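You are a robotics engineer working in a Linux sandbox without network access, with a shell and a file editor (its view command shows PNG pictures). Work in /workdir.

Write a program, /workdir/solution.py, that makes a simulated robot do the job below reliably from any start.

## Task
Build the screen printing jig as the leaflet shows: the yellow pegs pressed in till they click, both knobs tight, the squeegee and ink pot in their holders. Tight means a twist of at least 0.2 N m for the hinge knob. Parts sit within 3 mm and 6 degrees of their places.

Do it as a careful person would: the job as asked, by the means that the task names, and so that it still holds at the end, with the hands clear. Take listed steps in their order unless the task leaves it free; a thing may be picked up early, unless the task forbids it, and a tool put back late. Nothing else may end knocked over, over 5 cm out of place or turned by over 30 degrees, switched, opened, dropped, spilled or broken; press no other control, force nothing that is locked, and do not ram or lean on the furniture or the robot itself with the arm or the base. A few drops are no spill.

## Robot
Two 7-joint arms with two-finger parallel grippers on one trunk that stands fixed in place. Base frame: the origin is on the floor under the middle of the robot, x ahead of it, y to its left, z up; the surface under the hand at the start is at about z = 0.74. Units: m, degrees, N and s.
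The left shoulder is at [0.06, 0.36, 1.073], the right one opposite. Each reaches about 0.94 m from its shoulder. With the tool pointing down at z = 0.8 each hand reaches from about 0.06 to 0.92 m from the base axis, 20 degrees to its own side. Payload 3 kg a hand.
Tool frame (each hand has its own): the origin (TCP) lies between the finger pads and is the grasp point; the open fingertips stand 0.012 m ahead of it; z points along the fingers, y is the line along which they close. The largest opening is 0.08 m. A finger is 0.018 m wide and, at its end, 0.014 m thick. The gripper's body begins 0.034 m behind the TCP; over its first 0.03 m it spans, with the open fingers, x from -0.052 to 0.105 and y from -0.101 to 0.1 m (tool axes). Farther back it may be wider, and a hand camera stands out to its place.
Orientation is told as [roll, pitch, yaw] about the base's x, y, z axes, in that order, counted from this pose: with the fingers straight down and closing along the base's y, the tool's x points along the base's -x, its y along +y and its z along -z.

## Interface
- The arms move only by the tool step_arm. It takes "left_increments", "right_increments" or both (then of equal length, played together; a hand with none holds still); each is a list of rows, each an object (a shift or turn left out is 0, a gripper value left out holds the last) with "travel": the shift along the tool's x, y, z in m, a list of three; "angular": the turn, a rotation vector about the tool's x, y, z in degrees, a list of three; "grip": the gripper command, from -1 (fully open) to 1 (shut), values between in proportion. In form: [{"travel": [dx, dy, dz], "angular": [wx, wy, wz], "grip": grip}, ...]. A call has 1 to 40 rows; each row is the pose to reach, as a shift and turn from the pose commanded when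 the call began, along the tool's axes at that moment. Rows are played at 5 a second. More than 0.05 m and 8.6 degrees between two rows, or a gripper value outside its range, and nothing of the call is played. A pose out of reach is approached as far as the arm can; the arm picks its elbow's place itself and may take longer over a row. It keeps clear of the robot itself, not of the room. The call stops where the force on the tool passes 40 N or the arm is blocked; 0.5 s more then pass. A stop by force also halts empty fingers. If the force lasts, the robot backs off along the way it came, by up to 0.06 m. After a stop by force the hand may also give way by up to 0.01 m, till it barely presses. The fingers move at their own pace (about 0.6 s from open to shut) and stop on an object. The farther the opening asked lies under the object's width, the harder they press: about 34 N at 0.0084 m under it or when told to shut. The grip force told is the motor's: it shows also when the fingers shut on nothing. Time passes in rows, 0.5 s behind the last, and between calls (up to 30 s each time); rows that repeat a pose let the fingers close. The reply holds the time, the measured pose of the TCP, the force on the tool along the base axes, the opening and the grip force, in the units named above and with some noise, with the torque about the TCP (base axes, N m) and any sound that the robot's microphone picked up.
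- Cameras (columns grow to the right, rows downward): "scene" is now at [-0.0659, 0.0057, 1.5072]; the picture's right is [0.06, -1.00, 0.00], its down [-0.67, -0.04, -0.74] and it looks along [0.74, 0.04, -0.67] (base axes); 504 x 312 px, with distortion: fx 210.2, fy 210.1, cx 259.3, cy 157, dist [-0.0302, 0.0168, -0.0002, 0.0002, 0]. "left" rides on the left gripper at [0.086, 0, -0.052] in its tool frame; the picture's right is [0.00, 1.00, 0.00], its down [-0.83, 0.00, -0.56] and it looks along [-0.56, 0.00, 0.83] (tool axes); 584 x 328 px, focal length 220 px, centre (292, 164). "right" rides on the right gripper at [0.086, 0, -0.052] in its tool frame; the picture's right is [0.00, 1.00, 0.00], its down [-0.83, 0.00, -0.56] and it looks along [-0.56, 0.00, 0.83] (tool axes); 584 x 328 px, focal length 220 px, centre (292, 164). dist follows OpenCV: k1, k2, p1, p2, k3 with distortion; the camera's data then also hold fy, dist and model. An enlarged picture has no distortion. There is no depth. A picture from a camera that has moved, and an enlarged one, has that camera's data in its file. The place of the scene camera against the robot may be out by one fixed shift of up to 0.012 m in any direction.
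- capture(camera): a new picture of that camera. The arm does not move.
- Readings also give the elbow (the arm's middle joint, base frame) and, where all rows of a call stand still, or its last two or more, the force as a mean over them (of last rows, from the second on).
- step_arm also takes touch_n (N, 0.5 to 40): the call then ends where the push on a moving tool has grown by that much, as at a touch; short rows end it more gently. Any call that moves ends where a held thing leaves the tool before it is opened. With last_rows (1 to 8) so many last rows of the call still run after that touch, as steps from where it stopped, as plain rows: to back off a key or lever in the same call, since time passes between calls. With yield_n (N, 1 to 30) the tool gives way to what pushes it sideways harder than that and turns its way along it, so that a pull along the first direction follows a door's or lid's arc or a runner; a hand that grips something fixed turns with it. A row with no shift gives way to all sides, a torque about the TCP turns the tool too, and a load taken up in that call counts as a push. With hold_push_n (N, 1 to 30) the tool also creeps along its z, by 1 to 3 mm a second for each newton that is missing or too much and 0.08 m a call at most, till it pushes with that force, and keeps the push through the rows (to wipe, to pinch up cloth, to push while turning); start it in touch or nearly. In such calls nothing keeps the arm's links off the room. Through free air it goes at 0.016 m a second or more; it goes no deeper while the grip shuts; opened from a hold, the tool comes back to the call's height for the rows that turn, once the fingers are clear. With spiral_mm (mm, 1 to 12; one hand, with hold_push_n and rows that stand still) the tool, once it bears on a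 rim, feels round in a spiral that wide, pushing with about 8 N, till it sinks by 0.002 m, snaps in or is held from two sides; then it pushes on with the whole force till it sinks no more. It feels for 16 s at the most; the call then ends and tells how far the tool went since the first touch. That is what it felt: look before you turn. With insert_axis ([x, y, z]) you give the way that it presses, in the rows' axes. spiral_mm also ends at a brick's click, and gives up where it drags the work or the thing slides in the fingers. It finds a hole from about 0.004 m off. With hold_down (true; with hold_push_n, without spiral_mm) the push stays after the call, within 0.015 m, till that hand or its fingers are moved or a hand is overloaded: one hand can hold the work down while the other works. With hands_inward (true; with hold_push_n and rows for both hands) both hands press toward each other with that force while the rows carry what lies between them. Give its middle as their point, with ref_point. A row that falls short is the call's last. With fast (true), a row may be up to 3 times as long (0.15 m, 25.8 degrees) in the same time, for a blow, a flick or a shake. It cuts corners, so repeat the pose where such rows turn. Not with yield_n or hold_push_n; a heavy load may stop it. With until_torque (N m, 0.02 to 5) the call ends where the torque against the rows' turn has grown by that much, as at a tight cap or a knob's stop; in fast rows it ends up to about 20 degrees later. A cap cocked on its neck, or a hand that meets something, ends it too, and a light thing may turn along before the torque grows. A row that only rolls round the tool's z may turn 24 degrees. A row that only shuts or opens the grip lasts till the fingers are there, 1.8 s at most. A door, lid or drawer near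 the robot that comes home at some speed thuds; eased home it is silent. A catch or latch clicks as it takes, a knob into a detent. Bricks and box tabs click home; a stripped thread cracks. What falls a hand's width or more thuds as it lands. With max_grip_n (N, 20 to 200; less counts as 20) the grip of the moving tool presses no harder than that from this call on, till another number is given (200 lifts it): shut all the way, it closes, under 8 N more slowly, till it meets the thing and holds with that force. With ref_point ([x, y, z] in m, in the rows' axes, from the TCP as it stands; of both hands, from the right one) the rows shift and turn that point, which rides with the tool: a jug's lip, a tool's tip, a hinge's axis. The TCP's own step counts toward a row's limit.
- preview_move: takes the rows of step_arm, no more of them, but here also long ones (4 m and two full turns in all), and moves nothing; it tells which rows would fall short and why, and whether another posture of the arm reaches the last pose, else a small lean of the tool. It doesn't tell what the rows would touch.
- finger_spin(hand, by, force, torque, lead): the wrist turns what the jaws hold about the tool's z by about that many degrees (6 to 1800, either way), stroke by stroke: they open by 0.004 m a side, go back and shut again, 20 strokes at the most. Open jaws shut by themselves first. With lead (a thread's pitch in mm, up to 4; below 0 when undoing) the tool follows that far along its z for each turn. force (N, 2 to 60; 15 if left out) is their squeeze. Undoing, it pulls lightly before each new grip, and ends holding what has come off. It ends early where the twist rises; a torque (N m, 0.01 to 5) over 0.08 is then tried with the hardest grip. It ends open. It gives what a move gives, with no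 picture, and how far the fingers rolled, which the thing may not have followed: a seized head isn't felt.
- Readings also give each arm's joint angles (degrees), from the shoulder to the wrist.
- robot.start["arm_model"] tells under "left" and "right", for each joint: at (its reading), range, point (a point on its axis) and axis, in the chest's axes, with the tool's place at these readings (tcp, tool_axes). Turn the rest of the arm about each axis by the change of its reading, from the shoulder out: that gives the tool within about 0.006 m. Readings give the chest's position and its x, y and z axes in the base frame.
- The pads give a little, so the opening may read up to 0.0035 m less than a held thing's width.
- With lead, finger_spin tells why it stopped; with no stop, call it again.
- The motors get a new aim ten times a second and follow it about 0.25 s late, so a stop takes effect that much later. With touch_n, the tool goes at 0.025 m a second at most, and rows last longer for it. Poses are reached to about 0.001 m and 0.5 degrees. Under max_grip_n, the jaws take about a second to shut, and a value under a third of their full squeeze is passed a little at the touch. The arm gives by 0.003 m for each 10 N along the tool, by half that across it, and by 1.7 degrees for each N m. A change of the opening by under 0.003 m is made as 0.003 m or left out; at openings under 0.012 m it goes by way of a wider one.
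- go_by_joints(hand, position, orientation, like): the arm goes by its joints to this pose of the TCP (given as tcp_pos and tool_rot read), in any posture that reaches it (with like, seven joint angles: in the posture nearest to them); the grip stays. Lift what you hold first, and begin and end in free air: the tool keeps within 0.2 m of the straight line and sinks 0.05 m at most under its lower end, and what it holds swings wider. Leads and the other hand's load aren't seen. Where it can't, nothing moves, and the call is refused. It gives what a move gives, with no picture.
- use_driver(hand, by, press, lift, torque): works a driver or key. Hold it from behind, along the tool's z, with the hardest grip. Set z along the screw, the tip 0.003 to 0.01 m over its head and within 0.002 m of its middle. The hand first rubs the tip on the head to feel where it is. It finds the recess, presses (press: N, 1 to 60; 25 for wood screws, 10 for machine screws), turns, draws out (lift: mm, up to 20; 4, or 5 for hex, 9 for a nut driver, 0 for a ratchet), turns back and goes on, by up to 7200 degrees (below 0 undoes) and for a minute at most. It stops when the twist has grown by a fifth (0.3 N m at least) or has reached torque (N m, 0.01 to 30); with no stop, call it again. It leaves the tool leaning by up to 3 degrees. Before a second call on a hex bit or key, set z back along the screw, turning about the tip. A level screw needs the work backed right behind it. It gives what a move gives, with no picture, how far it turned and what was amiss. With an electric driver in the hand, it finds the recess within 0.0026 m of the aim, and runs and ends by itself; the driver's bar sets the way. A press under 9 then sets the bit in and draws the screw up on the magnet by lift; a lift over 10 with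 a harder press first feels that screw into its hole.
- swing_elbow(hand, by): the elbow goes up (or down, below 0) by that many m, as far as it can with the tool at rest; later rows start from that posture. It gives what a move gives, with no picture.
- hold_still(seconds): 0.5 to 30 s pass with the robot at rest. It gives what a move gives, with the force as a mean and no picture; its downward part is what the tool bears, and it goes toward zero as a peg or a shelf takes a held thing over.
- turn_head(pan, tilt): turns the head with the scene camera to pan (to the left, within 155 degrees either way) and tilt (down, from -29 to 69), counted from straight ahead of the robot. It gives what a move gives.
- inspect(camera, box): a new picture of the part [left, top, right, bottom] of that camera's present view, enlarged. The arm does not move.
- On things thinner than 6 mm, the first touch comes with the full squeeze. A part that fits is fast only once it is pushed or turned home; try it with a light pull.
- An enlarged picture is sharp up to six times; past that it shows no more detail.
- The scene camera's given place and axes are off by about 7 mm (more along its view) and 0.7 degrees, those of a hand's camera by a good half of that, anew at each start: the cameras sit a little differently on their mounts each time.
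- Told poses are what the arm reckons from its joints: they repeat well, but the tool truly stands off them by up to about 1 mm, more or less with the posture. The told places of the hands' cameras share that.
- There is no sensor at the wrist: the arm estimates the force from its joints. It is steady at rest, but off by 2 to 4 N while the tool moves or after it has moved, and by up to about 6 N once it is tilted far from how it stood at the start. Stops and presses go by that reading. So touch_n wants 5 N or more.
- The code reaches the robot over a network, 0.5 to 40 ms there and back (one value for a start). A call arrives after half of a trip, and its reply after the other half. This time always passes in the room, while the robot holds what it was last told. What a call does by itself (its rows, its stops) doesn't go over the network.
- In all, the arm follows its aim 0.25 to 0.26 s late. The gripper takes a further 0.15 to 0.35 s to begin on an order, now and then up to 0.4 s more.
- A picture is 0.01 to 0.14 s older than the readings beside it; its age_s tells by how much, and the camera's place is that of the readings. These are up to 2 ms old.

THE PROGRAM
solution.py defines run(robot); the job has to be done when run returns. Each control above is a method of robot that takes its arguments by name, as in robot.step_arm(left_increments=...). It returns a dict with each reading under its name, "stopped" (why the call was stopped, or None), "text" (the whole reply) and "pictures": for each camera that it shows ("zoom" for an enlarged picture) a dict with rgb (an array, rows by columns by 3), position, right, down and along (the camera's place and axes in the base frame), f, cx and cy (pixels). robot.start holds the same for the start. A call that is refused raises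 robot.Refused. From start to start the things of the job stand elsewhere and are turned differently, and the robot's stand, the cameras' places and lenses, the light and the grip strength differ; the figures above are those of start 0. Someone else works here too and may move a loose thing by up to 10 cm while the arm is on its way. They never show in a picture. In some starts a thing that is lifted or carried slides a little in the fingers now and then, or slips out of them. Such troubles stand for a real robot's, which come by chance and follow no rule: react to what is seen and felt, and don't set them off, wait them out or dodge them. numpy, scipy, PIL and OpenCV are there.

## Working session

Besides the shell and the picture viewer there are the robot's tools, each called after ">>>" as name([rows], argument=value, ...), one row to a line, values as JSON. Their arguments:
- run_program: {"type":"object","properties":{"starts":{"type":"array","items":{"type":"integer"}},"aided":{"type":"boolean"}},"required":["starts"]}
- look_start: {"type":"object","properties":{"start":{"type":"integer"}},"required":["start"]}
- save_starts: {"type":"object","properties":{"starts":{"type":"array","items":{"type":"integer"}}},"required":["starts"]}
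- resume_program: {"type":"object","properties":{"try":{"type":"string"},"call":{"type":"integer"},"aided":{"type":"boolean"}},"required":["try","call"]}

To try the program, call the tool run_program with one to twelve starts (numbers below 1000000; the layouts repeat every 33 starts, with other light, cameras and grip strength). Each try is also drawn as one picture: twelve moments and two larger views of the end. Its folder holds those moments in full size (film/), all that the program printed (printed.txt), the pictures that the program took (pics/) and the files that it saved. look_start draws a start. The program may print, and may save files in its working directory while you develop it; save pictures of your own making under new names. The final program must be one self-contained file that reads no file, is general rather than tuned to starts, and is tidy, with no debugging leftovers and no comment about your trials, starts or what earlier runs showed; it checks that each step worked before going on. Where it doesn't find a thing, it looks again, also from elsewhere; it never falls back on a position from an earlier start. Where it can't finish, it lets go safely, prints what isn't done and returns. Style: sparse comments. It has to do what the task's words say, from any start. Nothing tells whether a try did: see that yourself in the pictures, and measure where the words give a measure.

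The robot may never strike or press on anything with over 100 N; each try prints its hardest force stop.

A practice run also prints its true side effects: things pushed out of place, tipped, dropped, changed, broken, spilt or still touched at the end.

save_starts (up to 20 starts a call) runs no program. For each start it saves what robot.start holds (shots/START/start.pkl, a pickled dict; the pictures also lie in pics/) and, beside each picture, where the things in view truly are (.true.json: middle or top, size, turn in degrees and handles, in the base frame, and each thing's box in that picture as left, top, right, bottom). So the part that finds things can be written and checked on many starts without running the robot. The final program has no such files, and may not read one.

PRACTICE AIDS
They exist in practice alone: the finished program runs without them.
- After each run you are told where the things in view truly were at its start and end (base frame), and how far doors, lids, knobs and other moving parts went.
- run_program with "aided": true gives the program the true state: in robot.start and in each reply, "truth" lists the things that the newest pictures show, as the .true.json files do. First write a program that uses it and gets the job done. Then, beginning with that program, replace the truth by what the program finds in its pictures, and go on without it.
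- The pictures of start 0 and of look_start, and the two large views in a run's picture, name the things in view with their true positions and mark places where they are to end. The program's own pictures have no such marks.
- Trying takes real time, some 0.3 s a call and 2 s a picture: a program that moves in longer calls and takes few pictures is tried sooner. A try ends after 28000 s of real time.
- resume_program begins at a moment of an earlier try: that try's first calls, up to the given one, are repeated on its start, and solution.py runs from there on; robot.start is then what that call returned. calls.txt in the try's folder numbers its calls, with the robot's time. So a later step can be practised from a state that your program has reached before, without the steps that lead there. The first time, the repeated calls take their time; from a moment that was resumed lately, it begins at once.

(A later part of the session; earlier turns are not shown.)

>>> run_program(starts=[0])

```text
start 0: the program ran to its end; ended at 62 s after 47 calls; force stops 0; side effects: none; picture: runs/007_start0/film.png
truly, at the start (base frame, m): printing jig base middle [0.732, 0.05, 0.771], turned -90.0 degrees; screen bumper middle [0.697, -0.305, 0.761], turned 44.0 degrees; tag platen middle [0.837, -0.389, 0.755], turned -44.0 degrees; hinge shim middle [0.667, 0.469, 0.758], turned 94.0 degrees; hinge block middle [0.632, 0.407, 0.759], turned -89.0 degrees; keeper plate middle [0.633, 0.354, 0.759], turned -89.0 degrees; hinge shim middle [0.627, -0.356, 0.752], turned 115.0 degrees; hinge block middle [0.629, -0.251, 0.759], turned -94.0 degrees; keeper plate middle [0.633, -0.198, 0.759], turned -94.0 degrees; tag screen middle [0.873, 0.39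, 0.756], turned -173.0 degrees; tag squeegee middle [0.858, -0.257, 0.757], turned 60.0 degrees; sealed ink pot middle [0.635, 0.235, 0.77], turned -89.0 degrees; register peg middle [0.731, -0.144, 0.763], turned -94.0 degrees; register peg middle [0.691, -0.2, 0.755], turned -155.0 degrees; register peg middle [0.767, -0.225, 0.755], turned 49.0 degrees; hinge knob middle [0.634, 0.295, 0.757], turned -89.0 degrees
truly, at the end (base frame, m): printing jig base middle [0.732, 0.05, 0.771], turned -90.0 degrees; screen bumper middle [0.697, -0.305, 0.761], turned 44.0 degrees; tag platen middle [0.837, -0.389, 0.755], turned -44.0 degrees; hinge shim middle [0.667, 0.469, 0.758], turned 94.0 degrees; hinge block middle [0.632, 0.407, 0.759], turned -89.0 degrees; keeper plate middle [0.633, 0.354, 0.759], turned -89.0 degrees; hinge shim middle [0.627, -0.356, 0.752], turned 115.0 degrees; hinge block middle [0.629, -0.251, 0.759], turned -94.0 degrees; keeper plate middle [0.633, -0.198, 0.759], turned -94.0 degrees; tag screen middle [0.873, 0.39, 0.756], turned -173.0 degrees; tag squeegee middle [0.858, -0.257, 0.757], turned 60.0 degrees; sealed ink pot middle [0.635, 0.235, 0.77], turned -89.0 degrees; register peg middle [0.731, -0.144, 0.763], turned -94.0 degrees; register peg middle [0.691, -0.2, 0.755], turned -155.0 degrees; register peg middle [0.767, -0.225, 0.755], turned 49.0 degrees; hinge knob middle [0.634, 0.295, 0.757], turned -89.0 degrees
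```

```bash
cd /workdir && cat runs/007_start0/log.txt | head -120 && ls runs/007_start0/pics
```

```text
look True [0.58071494 0.5        1.0585248 ]
look True [0.72384387 0.37166122 1.0143089 ]
look True [0.43278402 0.52051531 0.92816693]
look True [0.72022551 0.18363108 1.06560396]
look True [ 0.70919392 -0.04246061  1.06560396]
move (array([-1. , -0.8,  1.3]), array([-0.07,  0.19, -0.2 ])) [-1.4 -1.3  0. ] [-0.04 -0.17  0.  ]
 still (array([-0.9, -0.6,  0.2]), array([-0.13,  0.06, -0.3 ])) [ 0.1 -0.7 -1. ] [-0.09 -0.04 -0.01]
  again (array([0.2, 0.3, 0.3]), array([-0.13,  0.06,  0.2 ])) [-1.3 -2.1 -1.6] [ 0.04 -0.21  0.01]
  again (array([0. , 0.4, 0.3]), array([-0.13,  0.06,  0.2 ])) [-1.4 -2.2 -1.6] [ 0.05 -0.21  0.  ]
  again (array([ 0.4, -0.6, -0.7]), array([ 0.41,  0.04, -0.4 ])) [-1.6 -0.4 -0.7] [-0.09 -0.22  0.03]
move (array([0.1, 0.1, 0.7]), array([-0.05, -0.44,  0.2 ])) [-0.6 -0.8 -1.1] [-0.04  0.03 -0.04]
 still (array([0. , 0.1, 0.6]), array([-0.05, -0.44,  0.2 ])) [-0.5 -0.8 -0.9] [-0.05  0.02 -0.04]
  again (array([ 0.3, -0.7, -0.4]), array([-0.09, -0.03,  0.2 ])) [-0.8 -1.8 -1.6] [0.06 0.02 0.  ]
  again (array([0.1, 0.2, 0.2]), array([-0.09, -0.03, -0.4 ])) [-1.8 -0.3 -1.8] [-0.07 -0.14 -0.02]
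  again (array([ 0. ,  0.4, -0.5]), array([-0.09, -0.03,  0.2 ])) [-2.3 -0.5 -2. ] [-0.08 -0.22  0.  ]
move (array([-0.6, -0.7,  0.1]), array([0.06, 0.16, 0.25])) [-2.7 -0.3 -0.7] [-0.08 -0.29 -0.1 ]
 still (array([-0.4, -0.8, -0.2]), array([ 0.16,  0.14, -0.02])) [-1.6 -0.8 -0.4] [-0.02 -0.17 -0.06]
  again (array([-0.3,  0.3, -0.2]), array([ 0.16,  0.14, -0.02])) [-0.5 -0.6 -1.9] [ 0.   -0.13 -0.09]
  again (array([0.9, 0.4, 0.7]), array([ 0.18,  0.24, -0.02])) [-0.6  0.2 -1.2] [-0.06 -0.16 -0.14]
  again (array([-0.3, -0.6, -0.3]), array([-0.33, -0.38, -0.02])) [-1.9 -0.3 -0.8] [ 0.05 -0.2  -0.1 ]
True time_s: 46.7
left_tcp_pos: [0.4198, 0.4997, 0.9983]
left_tool_rot: [-0.1, -0.4, -0.1]
left_ft_force: [1.3, 0.5, -1.1]
left_torque: [0.07, 0.14, 0.09]
left_grip_width: 0.0799
left_finger_force: 0.1
left_joint angles: [3.6, -25.0, -25.4, 153.8, -13.5, 49.5, -11.0]
left_elbow: [-0.004, 0.3989, 1.391]
right_tcp_pos: [0.6205, -0.0001, 0.9017]
right_tool_rot: [0.2, -45.1, 89.9]
right_ft_force: [-2.1, -2.4, 1.0]
right_torque: [-0.22, 0.06, -0.17]
right_grip_width: 0.0065
right_finger_force: 0.1
right_joint angles: [13.0, 29.6, 15.5, 110.3, 62.8, 37.1, -115.6]
right_elbow: [0.2749, -0.2879, 1.3081]
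right joints allow a turn about the tool's z of: [230.0, -170.0]
chest position: [-0.0001, 0.0, 1.0729]
chest axes: [[1.0, 0.0, 0.0001], [0.0, 1.0, 0.0], [-0.0001, 0.0, 1.0]]
head pan, tilt: [3.3, 42.4]
(np.float64(-90.00000000000001), array([-4.50000000e+01,  1.41308321e-14]))
True time_s: 50.2
left_tcp_pos: [0.621, 0.064, 0.9529]
left_tool_rot: [-0.2, -44.9, -90.0]
left_ft_force: [-0.6, 1.1, -1.7]
left_torque: [-0.39, -0.02, 0.12]
left_grip_width: 0.0296
left_finger_force: 0.0
left_joint angles: [38.6, 21.2, -20.3, 114.8, 69.8, 53.0, -118.7]
left_elbow: [0.2239, 0.266, 1.3399]
right_tcp_pos: [0.6201, -0.0002, 0.9008]
right_tool_rot: [0.3, -45.1, 89.8]
right_ft_force: [-2.5, -1.9, 1.9]
right_torque: [-0.32, 0.07, -0.15]
right_grip_width: 0.0065
right_finger_force: 0.0
right_joint angles: [13.0, 29.6, 15.5, 110.4, 62.9, 37.0, -115.6]
right_elbow: [0.2749, -0.2879, 1.3081]
left joints allow a turn about the tool's z of: [90.0, -240.0]
chest position: [0.0001, -0.0001, 1.0729]
chest axes: [[1.0, -0.0001, 0.0], [0.0001, 1.0, 0.0001], [0.0, -0.0001, 1.0]]
head pan, tilt: [3.3, 42.4]
0.03 True (array([-0.1 ,  0.07,  0.86]), array([ 0.1 ,  0.14, -0.04])) None [] [ 0.6  0.6 -2.3]
0.01 True (array([ 0.6 , -0.08, -0.7 ]), array([ 0.1 ,  0.14, -0.04])) None [] [ 1.6  1.8 -0.9]
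0.003 True (array([-0.3 ,  0.27,  0.55]), array([ 0.1 , -0.42,  0.52])) None [] [ 0.7  1.6 -3.5]
0 True (array([-0.3 ,  0.09, -0.23]), array([-0.4 ,  0.21, -0.01])) None [] [ 0.7  1.7 -2.2]
time_s: 56.3
left_tcp_pos: [0.6196, 0.0212, 0.9126]
left_tool_rot: [-0.3, -45.4, -89.8]
left_ft_force: [0.6, 1.6, -2.2]
left_mean force: [0.55, 1.61, -2.16]
left_torque: [-0.29, -0.1, 0.02]
left_grip_width: 0.0136
left_finger_force: 0.0
left_joint angles: [39.2, 27.4, -16.5, 111.4, 75.2, 49.5, -120.7]
left_elbow: [0.242, 0.242, 1.3169]
right_tcp_pos: [0.6198, 0.0002, 0.9009]
right_tool_rot: [0.3, -45.1, 89.8]
right_ft_force: [-3.7, -1.6, 2.1]
right_mean force: [-3.69, -1.6, 2.17]
right_torque: [-0.34, -0.04, -0.23]
right_grip_width: 0.0065
right_finger_force: 0.1
right_joint angles: [13.0, 29.6, 15.5, 110.4, 62.9, 37.0, -115.6]
right_elbow: [0.2749, -0.2879, 1.3081]
left joints allow a turn about the tool's z of: [90.0, -240.0]
chest position: [0.0, 0.0, 1.0729]
chest axes: [[1.0, 0.0, 0.0], [0.0, 1.0, 0.0], [0.0, 0.0, 1.0]]
head pan, tilt: [3.3, 42.4]
look True [0.6202     0.0084971  0.99124787]
000_left.json
000_left.png
000_right.json
000_right.png
000_scene.json
000_scene.png
002_zoom.json
002_zoom.png
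005_zoom.json
005_zoom.png
007_zoom.json
007_zoom.png
010_zoom.json
010_zoom.png
013_zoom.json
013_zoom.png
017_zoom.json
017_zoom.png
018_zoom.json
018_zoom.png
041_zoom.json
041_zoom.png
048_zoom.json
048_zoom.png
049_zoom.json
049_zoom.png
054_zoom.json
054_zoom.png
056_zoom.json
056_zoom.png
```

```bash
cd /workdir && cat src/10_geometry.py src/30_arm.py dev/t1.py
```

```text
import cv2
import numpy as np
from scipy.spatial.transform import Rotation

MM = 0.001
X, Y, Z = np.eye(3)


# ---------------------------------------------------------------- geometry

def unit(v):
    v = np.asarray(v, float)
    return v / np.maximum(np.linalg.norm(v, axis=-1, keepdims=True), 1e-12)


def turn(axis, degrees):
    return Rotation.from_rotvec(unit(axis) * degrees, degrees=True).as_matrix()


def rotvec(R):
    return Rotation.from_matrix(R).as_rotvec(degrees=True)


def angle(a, b):
    return np.degrees(np.arccos(np.clip(unit(a) @ unit(b), -1, 1)))


def heading(v):
    return np.degrees(np.arctan2(v[1], v[0]))


def wrap(degrees, period=360):
    return (degrees + period / 2) % period - period / 2


def align(a, b):
    """The least rotation that takes direction a to direction b."""
    axis = np.cross(a, b)
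    if np.linalg.norm(axis) < 1e-9:
        axis = np.cross(a, X if abs(unit(a)[0]) < 0.9 else Y)
    return turn(axis, angle(a, b))


class Pose:
    def __init__(self, p=(0, 0, 0), R=np.eye(3)):
        self.p, self.R = np.array(p, float), np.array(R, float)

    def __matmul__(self, other):
        if isinstance(other, Pose):
            return Pose(self.p + self.R @ other.p, self.R @ other.R)
        return np.asarray(other, float) @ self.R.T + self.p

    def inv(self):
        return Pose(-self.R.T @ self.p, self.R.T)

    def moved(self, shift):
        return Pose(self.p + shift, self.R)

    def turned(self, R, about=None):
        about = self.p if about is None else about
        return Pose(about + R @ (self.p - about), R @ self.R)


def flat(x, y, z, yaw=0.0):
    return Pose((x, y, z), turn(Z, yaw))


class Shape:
    """Boxes and rods (given in mm) with the edge points that a camera can see of them."""

    def __init__(self, pitch=3.0):
        self.pitch = pitch
        self.boxes, self.rods = [], []
        self.edges = np.zeros((0, 12))  # centre of the rounding, tangent, outward, radius, side, weight

    def _edge(self, centre, tangent, outward, radius, side=0, weight=1.0):
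        n = len(centre)
        columns = [centre * MM] + [np.broadcast_to(v, (n, 3)) for v in (tangent, outward)]
        columns += [np.full((n, 1), v) for v in (radius * MM, side, weight)]
        self.edges = np.vstack([self.edges, np.hstack(columns)])

    def _stations(self, low, high):
        n = int(np.clip(round((high - low) / self.pitch), 2, 24))
        return low + (high - low) * (np.arange(n) + 0.7) / (n + 0.4)

    def box(self, xs, ys, zs, bevel=0.5, weight=1.0):
        span = np.sort([xs, ys, zs], axis=1).astype(float)
        self.boxes.append((span.T * MM, bevel * MM))
        for k in range(3):
            i, j = (k + 1) % 3, (k + 2) % 3
            along = self._stations(span[k, 0] + bevel, span[k, 1] - bevel)
            for a in (0, 1):
                for b in (0, 1):
                    outward = np.zeros(3)
                    outward[[i, j]] = 2 * a - 1, 2 * b - 1
                    centre = np.zeros((len(along), 3))
                    centre[:, k], centre[:, i], centre[:, j] = along, span[i, a], span[j, b]
                    self._edge(centre - bevel * outward, np.eye(3)[k], unit(outward), bevel, 0, weight)
        return self

    def rim(self, centre, radius, weight=1.0, axis=Z, facing=0, bevel=0.0):
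        n = int(np.clip(2 * np.pi * radius / self.pitch, 16, 36))
        t = np.arange(n) * 2 * np.pi / n
        radial = np.c_[np.cos(t), np.sin(t), 0 * t] @ align(Z, axis).T
        centres = np.array(centre) + (radius - bevel) * radial - bevel * facing * axis
        self._edge(centres, np.cross(axis, radial), unit(radial + facing * axis), bevel, 0, weight)
        return self

    def rod(self, start, end, radius, bevel=0.5, weight=1.0, ends=(-1, 1)):
        start, end = np.array(start, float), np.array(end, float)
        axis, length = unit(end - start), np.linalg.norm(end - start)
        self.rods.append((start * MM, axis, length * MM, radius * MM, bevel * MM))
        centres = start + np.outer(self._stations(bevel, length - bevel), axis)
        for side in (-1, 1):
            self._edge(centres, axis, np.zeros(3), radius, side, weight)
        for facing in ends:
            self.rim(end if facing > 0 else start, radius, weight, axis, facing, bevel)
        return self

    def hides(self, points, eye, grow=None):
        """Which of the points lie behind a solid, seen from the eye."""
        ray = eye - points
        ray[np.abs(ray) < 1e-9] = 1e-9
        hidden = np.zeros(len(points), bool)
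        for span, bevel in self.boxes:
            inset = 0.15 * MM + 0.4 * bevel if grow is None else -grow
            a, b = (span[0] + inset - points) / ray, (span[1] - inset - points) / ray
            enter, leave = np.minimum(a, b).max(1), np.maximum(a, b).min(1)
            hidden |= (leave > np.maximum(enter, 0)) & (enter < 1)
        for start, axis, length, radius, bevel in self.rods:
            inset = 0.15 * MM + 0.4 * bevel if grow is None else -grow
            offset = points - start
            h, dh = offset @ axis, ray @ axis + 1e-12
            o, d = offset - np.outer(h, axis), ray - np.outer(dh, axis)
            dd, od = (d * d).sum(1) + 1e-15, (o * d).sum(1)
            gap = od ** 2 - dd * ((o * o).sum(1) - (radius - inset) ** 2)
            root = np.sqrt(np.maximum(gap, 0))
            a, b = (inset - h) / dh, (length - inset - h) / dh
            enter = np.maximum((-od - root) / dd, np.minimum(a, b))
            leave = np.minimum((-od + root) / dd, np.maximum(a, b))
            hidden |= (gap > 0) & (leave > np.maximum(enter, 0)) & (enter < 1)
        return hidden

    def outline(self, eye):
        """Edge points, their tangents and their weights (0 where hidden), seen from the eye."""
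        centre, tangent, outward = self.edges[:, 0:3], self.edges[:, 3:6], self.edges[:, 6:9]
        radius, side, weight = self.edges[:, 9:].T
        normal = unit(np.cross(tangent, centre - eye))
        lean = (normal * outward).sum(1)
        normal *= np.where(side != 0, side, np.sign(lean))[:, None]
        crease = (side == 0) & (np.abs(lean) < 0.7)
        normal[crease] = outward[crease]
        points = centre + radius[:, None] * normal
        weight = weight * np.where(crease & (radius > 1.5 * MM), 0, 1) * ~self.hides(points, eye)
        return points, tangent, weight

    def hulls(self):
        """The corner points of each solid."""
        for span, _ in self.boxes:
            yield np.array([[x, y, z] for x in span[:, 0] for y in span[:, 1] for z in span[:, 2]])
        for start, axis, length, radius, _ in self.rods:
            t = np.arange(12) * np.pi / 6
            ring = start + radius * np.c_[np.cos(t), np.sin(t), 0 * t] @ align(Z, axis).T
            yield np.vstack([ring, ring + length * axis])

# ---------------------------------------------------------------- arms

DOWN = np.diag([-1.0, 1.0, -1.0])
LENS = np.array([0.086, 0, -0.052])
GAZE = unit([-0.563, 0, 0.826])
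WIDE_OPEN = 0.08
ARM_LENGTH = 0.719


def tool_axes(yaw, lean=(0, 0)):
    """Fingers down, turned by yaw, then leant by a rotation vector in the level plane (degrees)."""
    return Rotation.from_rotvec([*lean, 0], degrees=True).as_matrix() @ turn(Z, yaw) @ DOWN


def yaw_and_lean(R):
    lean = align(-Z, R[:, 2])
    return heading((lean.T @ R @ DOWN)[:, 0]), rotvec(lean)[:2]


class Arm:
    def __init__(self, link, side):
        self.link, self.side = link, side
        self.sign = 1 if side == "left" else -1
        chest = np.array(link.state["chest position"])
        self.shoulder = chest + link.state["arm_model"][side]["point"][0]
        self.lens_error = Pose()
        self.opening = WIDE_OPEN

    def read(self, name):
        return np.array(self.link.state[f"{self.side}_{name}"], float)

    @property
    def pose(self):
        return Pose(self.read("tcp_pos"), Rotation.from_euler("xyz", self.read("tool_rot"), degrees=True).as_matrix() @ DOWN)

    @property
    def width(self):
        return float(self.read("grip_width"))

    def stretch(self, p, z):
        """Distance from the shoulder to the wrist for tool points p and finger directions z."""
        d = p - 0.207 * z - self.shoulder
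        along = (d * z).sum(-1)
        across = np.sqrt(np.maximum((d * d).sum(-1) - along ** 2, 0))
        return np.hypot(along, across - 0.088)

    def easy_yaw(self, p):
        """The yaw at the middle of the last joint's range."""
        d = np.asarray(p) - self.shoulder
        return np.degrees(np.arctan2(d[..., 1], d[..., 0])) - 45 * self.sign

    def path(self, poses, step, swing):
        """Poses in small steps through the given ones, turning the way the wrist allows."""
        def coordinates(pose):
            yaw, lean = yaw_and_lean(pose.R)
            easy = self.easy_yaw(pose.p)
            return np.r_[pose.p, easy + wrap(yaw - easy), lean]

        out = []
        for a, b in zip(map(coordinates, poses), map(coordinates, poses[1:])):
            d = b - a
            n = int(np.ceil(max(np.linalg.norm(d[:3]) / step, np.hypot(d[3], np.linalg.norm(d[4:])) / swing, 1e-3)))
            out += [Pose(c[:3], tool_axes(c[3], c[4:])) for c in a + np.outer(np.arange(1, n + 1) / n, d)]
        return out

    def rows(self, start, poses):
        rows, last = [], np.zeros(3)
        for pose in poses:
            change = start.inv() @ pose
            v = rotvec(change.R)
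            last = min((v, v - 360 * unit(v)), key=lambda w: np.linalg.norm(w - last))
            rows.append({"travel": change.p.tolist(), "angular": last.tolist()})
        return rows

    def step(self, rows, **options):
        return self.link.call("step_arm", **{self.side + "_increments": rows}, **options)

    def move(self, *targets, step=0.04, opening=None, **options):
        """Goes through the targets. Returns whether it got to the last one unhindered."""
        todo = self.path([self.pose, *targets], step, 7.5)
        while todo:
            start = self.pose
            count = next((i for i, pose in enumerate(todo[:40]) if np.linalg.norm(rotvec(start.R.T @ pose.R)) > 160), 40)
            rows, todo = self.rows(start, todo[:count]), todo[count:]
            if opening is not None:
                self.opening = opening
                rows[0]["grip"] = 1 - 2 * opening / WIDE_OPEN
            reply = self.step(rows, **options)
            if reply["stopped"] or "out of reach" in reply["text"]:
                return False
        return True

    def set_jaws(self, opening, **options):
        self.opening = opening
        return self.step([{"grip": 1 - 2 * opening / WIDE_OPEN}], **options)


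class Link:
    """The robot and its latest readings."""

    def __init__(self, robot):
        self.robot, self.state = robot, dict(robot.start)

    def call(self, name, **arguments):
        reply = getattr(self.robot, name)(**arguments)
        self.state.update(reply)
        return reply
def run(robot):
    L=Link(robot); a=Arm(L,'right'); b=Arm(L,'left')
    log=open('log.txt','w')
    def P(*x): print(*x,file=log,flush=True)
    def err(arm,t): 
        d=arm.pose; return np.round((d.p-t.p)*1000,2),np.round(rotvec(d.R@t.R.T),2)
    def zoom(arm,z,c=(292,164)):
        w,h=292/z,164/z
        return robot.inspect(camera=arm.side,box=[c[0]-w,c[1]-h,c[0]+w,c[1]+h])
    def look(arm,pt,yaw,pitch,dist,z):
        R=turn(Z,yaw)@turn(Y,pitch)@DOWN
        t=Pose(np.array(pt)-R@GAZE*dist-R@LENS,R)
        P('look',arm.move(t),t.p); return zoom(arm,z)
    # bin, leaflet, table edge
    look(b,[0.72,0.5,0.78],0,0,0.4,1); look(b,[0.75,0.52,0.8],80,-10,0.35,1); look(b,[0.6,0.55,0.8],10,-30,0.3,1)
    look(b,[0.95,0.1,0.8],-20,-15,0.45,1)
    b.move(Pose([0.42,0.5,1.0],DOWN))
    look(a,[0.95,0.0,0.8],10,-15,0.45,1)
    a.move(Pose([0.45,0.0,0.95],tool_axes(0,(0,-30))))
    a.move(Pose([0.47,0.05,0.80],tool_axes(0,(0,-54)))); zoom(a,1.5); zoom(a,4,(400,175))
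    a.move(Pose([0.45,0.0,0.95],tool_axes(0,(0,-30))))
    for t in (Pose([0.7,-0.1,0.86],tool_axes(20)),Pose([0.7,-0.1,0.82],tool_axes(20)),Pose([0.8,-0.15,0.87],tool_axes(170,(0,-15)))):
        a.move(t); P('move',err(a,t),a.read('ft_force'),a.read('torque'))
        L.call('hold_still',seconds=0.5); P(' still',err(a,t),a.read('ft_force'),a.read('torque'))
        for k in range(3):
            a.move(t); P('  again',err(a,t),a.read('ft_force'),a.read('torque'))
    # handover geometry
    A=Pose([0.62,0.0,0.9],tool_axes(90,(45,0)))
    P(a.move(Pose([0.62,-0.1,0.95],tool_axes(90)),A,opening=0.007),L.state['text'])
    B=A@Pose([-0.024,0,0.006],np.array([[0,0,1],[0,-1,0],[1,0,0.]]))
    P(yaw_and_lean(B.R))
    P(b.move(B@Pose([0,0,-0.06]),opening=0.03),L.state['text']); zoom(b,2.5,(292,215))
    for d in (0.03,0.01,0.003,0):
        t=B@Pose([0,0,-d]); P(d,b.move(t,step=0.005),err(b,t),L.state['stopped'],[l for l in L.state['text'].split('\n') if 'reach' in l or 'clear' in l],b.read('ft_force'))
    b.set_jaws(0.014); P(L.state['text'])
    zoom(b,2.5,(292,250)); zoom(a,2.5,(292,250))
    b.move(B@Pose([0,0,-0.06]),opening=0.08)
    a.move(Pose([0.62,-0.1,0.95],tool_axes(60)),opening=0.04)
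    look(b,a.pose.p,-90,-56,0.2,4)
    a.move(Pose([0.62,-0.1,0.95],tool_axes(90))); zoom(b,3.5)
```

```bash
cd /workdir && cat dev/mont.py dev/io_.py dev/measure.py && P=runs/007_start0/pics && python dev/mont.py /tmp/m1.png 2 -1.3 $P/002_zoom.png $P/005_zoom.png $P/007_zoom.png $P/010_zoom.png $P/013_zoom.png $P/017_zoom.png && python dev/mont.py /tmp/m2.png 2 -1.3 $P/018_zoom.png $P/041_zoom.png $P/048_zoom.png $P/049_zoom.png $P/054_zoom.png $P/056_zoom.png
```

```text
import sys
from PIL import Image
out=sys.argv[1]; nc=int(sys.argv[2]); sc=float(sys.argv[3]); fs=sys.argv[4:]
ims=[Image.open(f).convert('RGB') for f in fs]
w=max(i.width for i in ims); h=max(i.height for i in ims)
rot = sc<0; sc=abs(sc)
w=int(w*sc);h=int(h*sc)
M=Image.new('RGB',(w*nc,h*((len(ims)+nc-1)//nc)))
for k,i in enumerate(ims):
    if rot: i=i.rotate(180)
    M.paste(i.resize((int(i.width*sc),int(i.height*sc)),Image.LANCZOS),((k%nc)*w,(k//nc)*h))
M.save(out)
import json,glob,numpy as np,cv2
from PIL import Image
def load(f):
    f=f.replace('.png','').replace('.json','')
    d=json.load(open(f+'.json')); d={k:(np.array(v) if isinstance(v,list) else v) for k,v in d.items()}
    d['rgb']=np.array(Image.open(f+'.png').convert('RGB')); return d
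import sys; sys.path.insert(0,'dev')
from io_ import *
exec(open('src/10_geometry.py').read())
from scipy.optimize import least_squares
np.set_printoptions(precision=3,suppress=True,linewidth=200)
class V:
    def __init__(s,f,hand):
        s.name=f; p=load(f); s.rgb=p['rgb']; s.f,s.cx,s.cy=p['f'],p['cx'],p['cy']; s.hand=hand
        R=Rotation.from_matrix(np.c_[p['right'],p['down'],p['along']]).as_matrix()
        s.told=Pose(p['position'],R)
        lab=cv2.cvtColor(s.rgb.astype('f4')/255,cv2.COLOR_RGB2Lab)
        s.lab=cv2.GaussianBlur(lab,(0,0),0.8)
    def proj(s,c): return np.c_[s.cx+s.f*c[:,0]/c[:,2],s.cy+s.f*c[:,1]/c[:,2]]
def d6(v): return Pose(np.array(v[:3])*MM,Rotation.from_rotvec(v[3:6],degrees=True).as_matrix())
def match(v,shape,rel,reach):
    P,T,w=shape.outline(rel.inv().p)
    c=rel@P; uv=v.proj(c); t=unit(v.proj(rel@(P+T*1e-4))-uv); n=np.c_[-t[:,1],t[:,0]]
    h,wd=v.rgb.shape[:2]
    w=w*((uv[:,0]>4)&(uv[:,0]<wd-5)&(uv[:,1]>4)&(uv[:,1]<h-5)&(c[:,2]>0.02))
    R=int(np.ceil(reach))+1; k=np.arange(-R-1,R+2)
    prof=0
    for s in (-1.5,0,1.5):
        q=(uv+s*t)[:,None]+k[None,:,None]*n[:,None]
        prof=prof+cv2.remap(v.lab,q[...,0].astype('f4'),q[...,1].astype('f4'),cv2.INTER_LINEAR,borderMode=cv2.BORDER_REPLICATE)/3
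    g=np.linalg.norm(prof[:,2:]-prof[:,:-2],axis=2); k=k[1:-1]
    peak=(g[:,1:-1]>=g[:,2:])&(g[:,1:-1]>=g[:,:-2])
    sc=np.sqrt(g[:,1:-1])*peak*np.exp(-0.5*(k[1:-1]/(0.7*reach))**2)
    j=sc.argmax(1)+1; i=np.arange(len(j))
    a,b,cc=g[i,j-1],g[i,j],g[i,j+1]
    off=k[j]+np.clip(0.5*(a-cc)/np.minimum(a-2*b+cc,-1e-6),-.5,.5)
    w=w*np.clip((b-1.5)/6,0,1)*(sc.max(1)>0)
    return uv+off[:,None]*n,n,w
def draw(v,shape,rel,im=None,s=2):
    if im is None: im=cv2.resize(v.rgb,None,fx=s,fy=s,interpolation=cv2.INTER_CUBIC)
    P,T,w=shape.outline(rel.inv().p); c=rel@P; uv=v.proj(c)
    for q in uv[(w>0)&(c[:,2]>0.02)]:
        if abs(q).max()<5000: cv2.circle(im,(int(round((q[0]+.5)*s*16-8)),int(round((q[1]+.5)*s*16-8))),16,(255,0,255),-1,cv2.LINE_AA,4)
    return im
def solve(views,make,dims,pose0,cal,freecal=False,posesig=(5,5,5,5,5,5),reaches=(6,4,3,2,1.5),dimsig=2,viewsig=(.3,.3,.3,.05,.05,.05),out='/tmp/m.png',show=None,fixed=(),pixscale=False):
    keys=[k for k in dims if k not in fixed]; nd=len(keys); hands=['right','left']
    x=np.zeros(18+nd+6*len(views))
    sig=np.r_[posesig,([6,6,6,1,1,1] if freecal else [1e-4]*6)*2,[dimsig]*nd,list(viewsig)*len(views)]
    cache={}
    def state(x):
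        key=tuple(x[18:18+nd])
        if key not in cache:
            d=dict(dims); d.update({k:dims[k]+x[18+i] for i,k in enumerate(keys)}); cache[key]=make(**d)
        sh=cache[key]; pose=pose0@d6(x[:6])
        cs={h:cal[h]@d6(x[6+6*i:12+6*i]) for i,h in enumerate(hands)}
        rels=[(v.told@cs[v.hand]@d6(x[18+nd+6*i:24+nd+6*i])).inv()@pose for i,v in enumerate(views)]
        return sh,pose,cs,rels
    counts={}
    orig=Shape._stations; origrim=Shape.rim
    for reach in reaches:
        sh,pose,cs,rels=state(x)
        M=[match(v,sh,r,reach*(v.f/r.p[2]*MM if pixscale else 1)) for v,r in zip(views,rels)]
        def one(sh,v,r,m):
            e,n,w=m; P,_,_=sh.outline(r.inv().p)
            return ((v.proj(r@P)-e)*n).sum(1)[w>0]
        def res(x):
            sh,pose,cs,rels=state(x)
            return [one(sh,v,r,m) for v,r,m in zip(views,rels,M)]
        r0=res(x); J=np.zeros((sum(map(len,r0)),len(x))); o=np.cumsum([0]+list(map(len,r0)))
        for k in range(18+nd):
            if sig[k]<1e-3: continue
            y=x.copy(); y[k]+=1e-3; J[:,k]=(np.concatenate(res(y))-np.concatenate(r0))/1e-3
        for k in range(6):
            y=x.copy(); y[18+nd+k::6]+=1e-3; r=res(y)
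            for i in range(len(views)): J[o[i]:o[i+1],18+nd+6*i+k]=(r[i]-r0[i])/1e-3
        r0=np.concatenate(r0); W=np.concatenate([m[2][m[2]>0] for m in M]); dx=0*x
        scale=np.concatenate([np.full(o[i+1]-o[i],reach*(v.f/r.p[2]*MM if pixscale else 1)) for i,(v,r) in enumerate(zip(views,rels))])
        for it in range(10):
            e=r0+J@dx; w=W/(1+(e/(0.3*scale))**2)/1.0
            H=J.T@(J*w[:,None])+np.diag(sig**-2.); dx=-np.linalg.solve(H,J.T@(w*r0)+x*sig**-2.)
        x=x+dx
    sh,pose,cs,rels=state(x); sd=np.sqrt(np.diag(np.linalg.inv(H)))
    print('median px',np.median(abs(e)),'pose',pose.p*1000,Rotation.from_matrix(pose.R).as_euler('xyz',degrees=True))
    print({k:(round(float(dims[k]+x[18+i]),2),round(float(sd[18+i]),2)) for i,k in enumerate(keys)})
    if freecal:
        for h in hands: print(h,cs[h].p*1000,rotvec(cs[h].R))
        print(x[18+nd:].reshape(-1,6))
    idx=show if show is not None else range(len(views))
    ims=[draw(views[i],sh,rels[i],s=1.5) [::-1,::-1] for i in idx]
    while len(ims)%2: ims.append(0*ims[0])
    Image.fromarray(np.vstack([np.hstack(ims[i:i+2]) for i in range(0,len(ims),2)])).save(out)
    return pose,cs,{**dims,**{k:dims[k]+x[18+i] for i,k in enumerate(keys)}}
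# constant sample counts while dims vary
Shape._stations=lambda self,lo,hi: lo+(hi-lo)*(np.arange(self.n)+0.7)/(self.n+0.4)
Shape.n=12
def rim(self, centre, radius, weight=1.0, axis=Z, facing=0, bevel=0.0):
        n=24; t = np.arange(n) * 2 * np.pi / n
        radial = np.c_[np.cos(t), np.sin(t), 0 * t] @ align(Z, axis).T
        centres = np.array(centre) + (radius - bevel) * radial - bevel * facing * axis
        self._edge(centres, np.cross(axis, radial), unit(radial + facing * axis), bevel, 0, weight)
        return self
Shape.rim=rim
```

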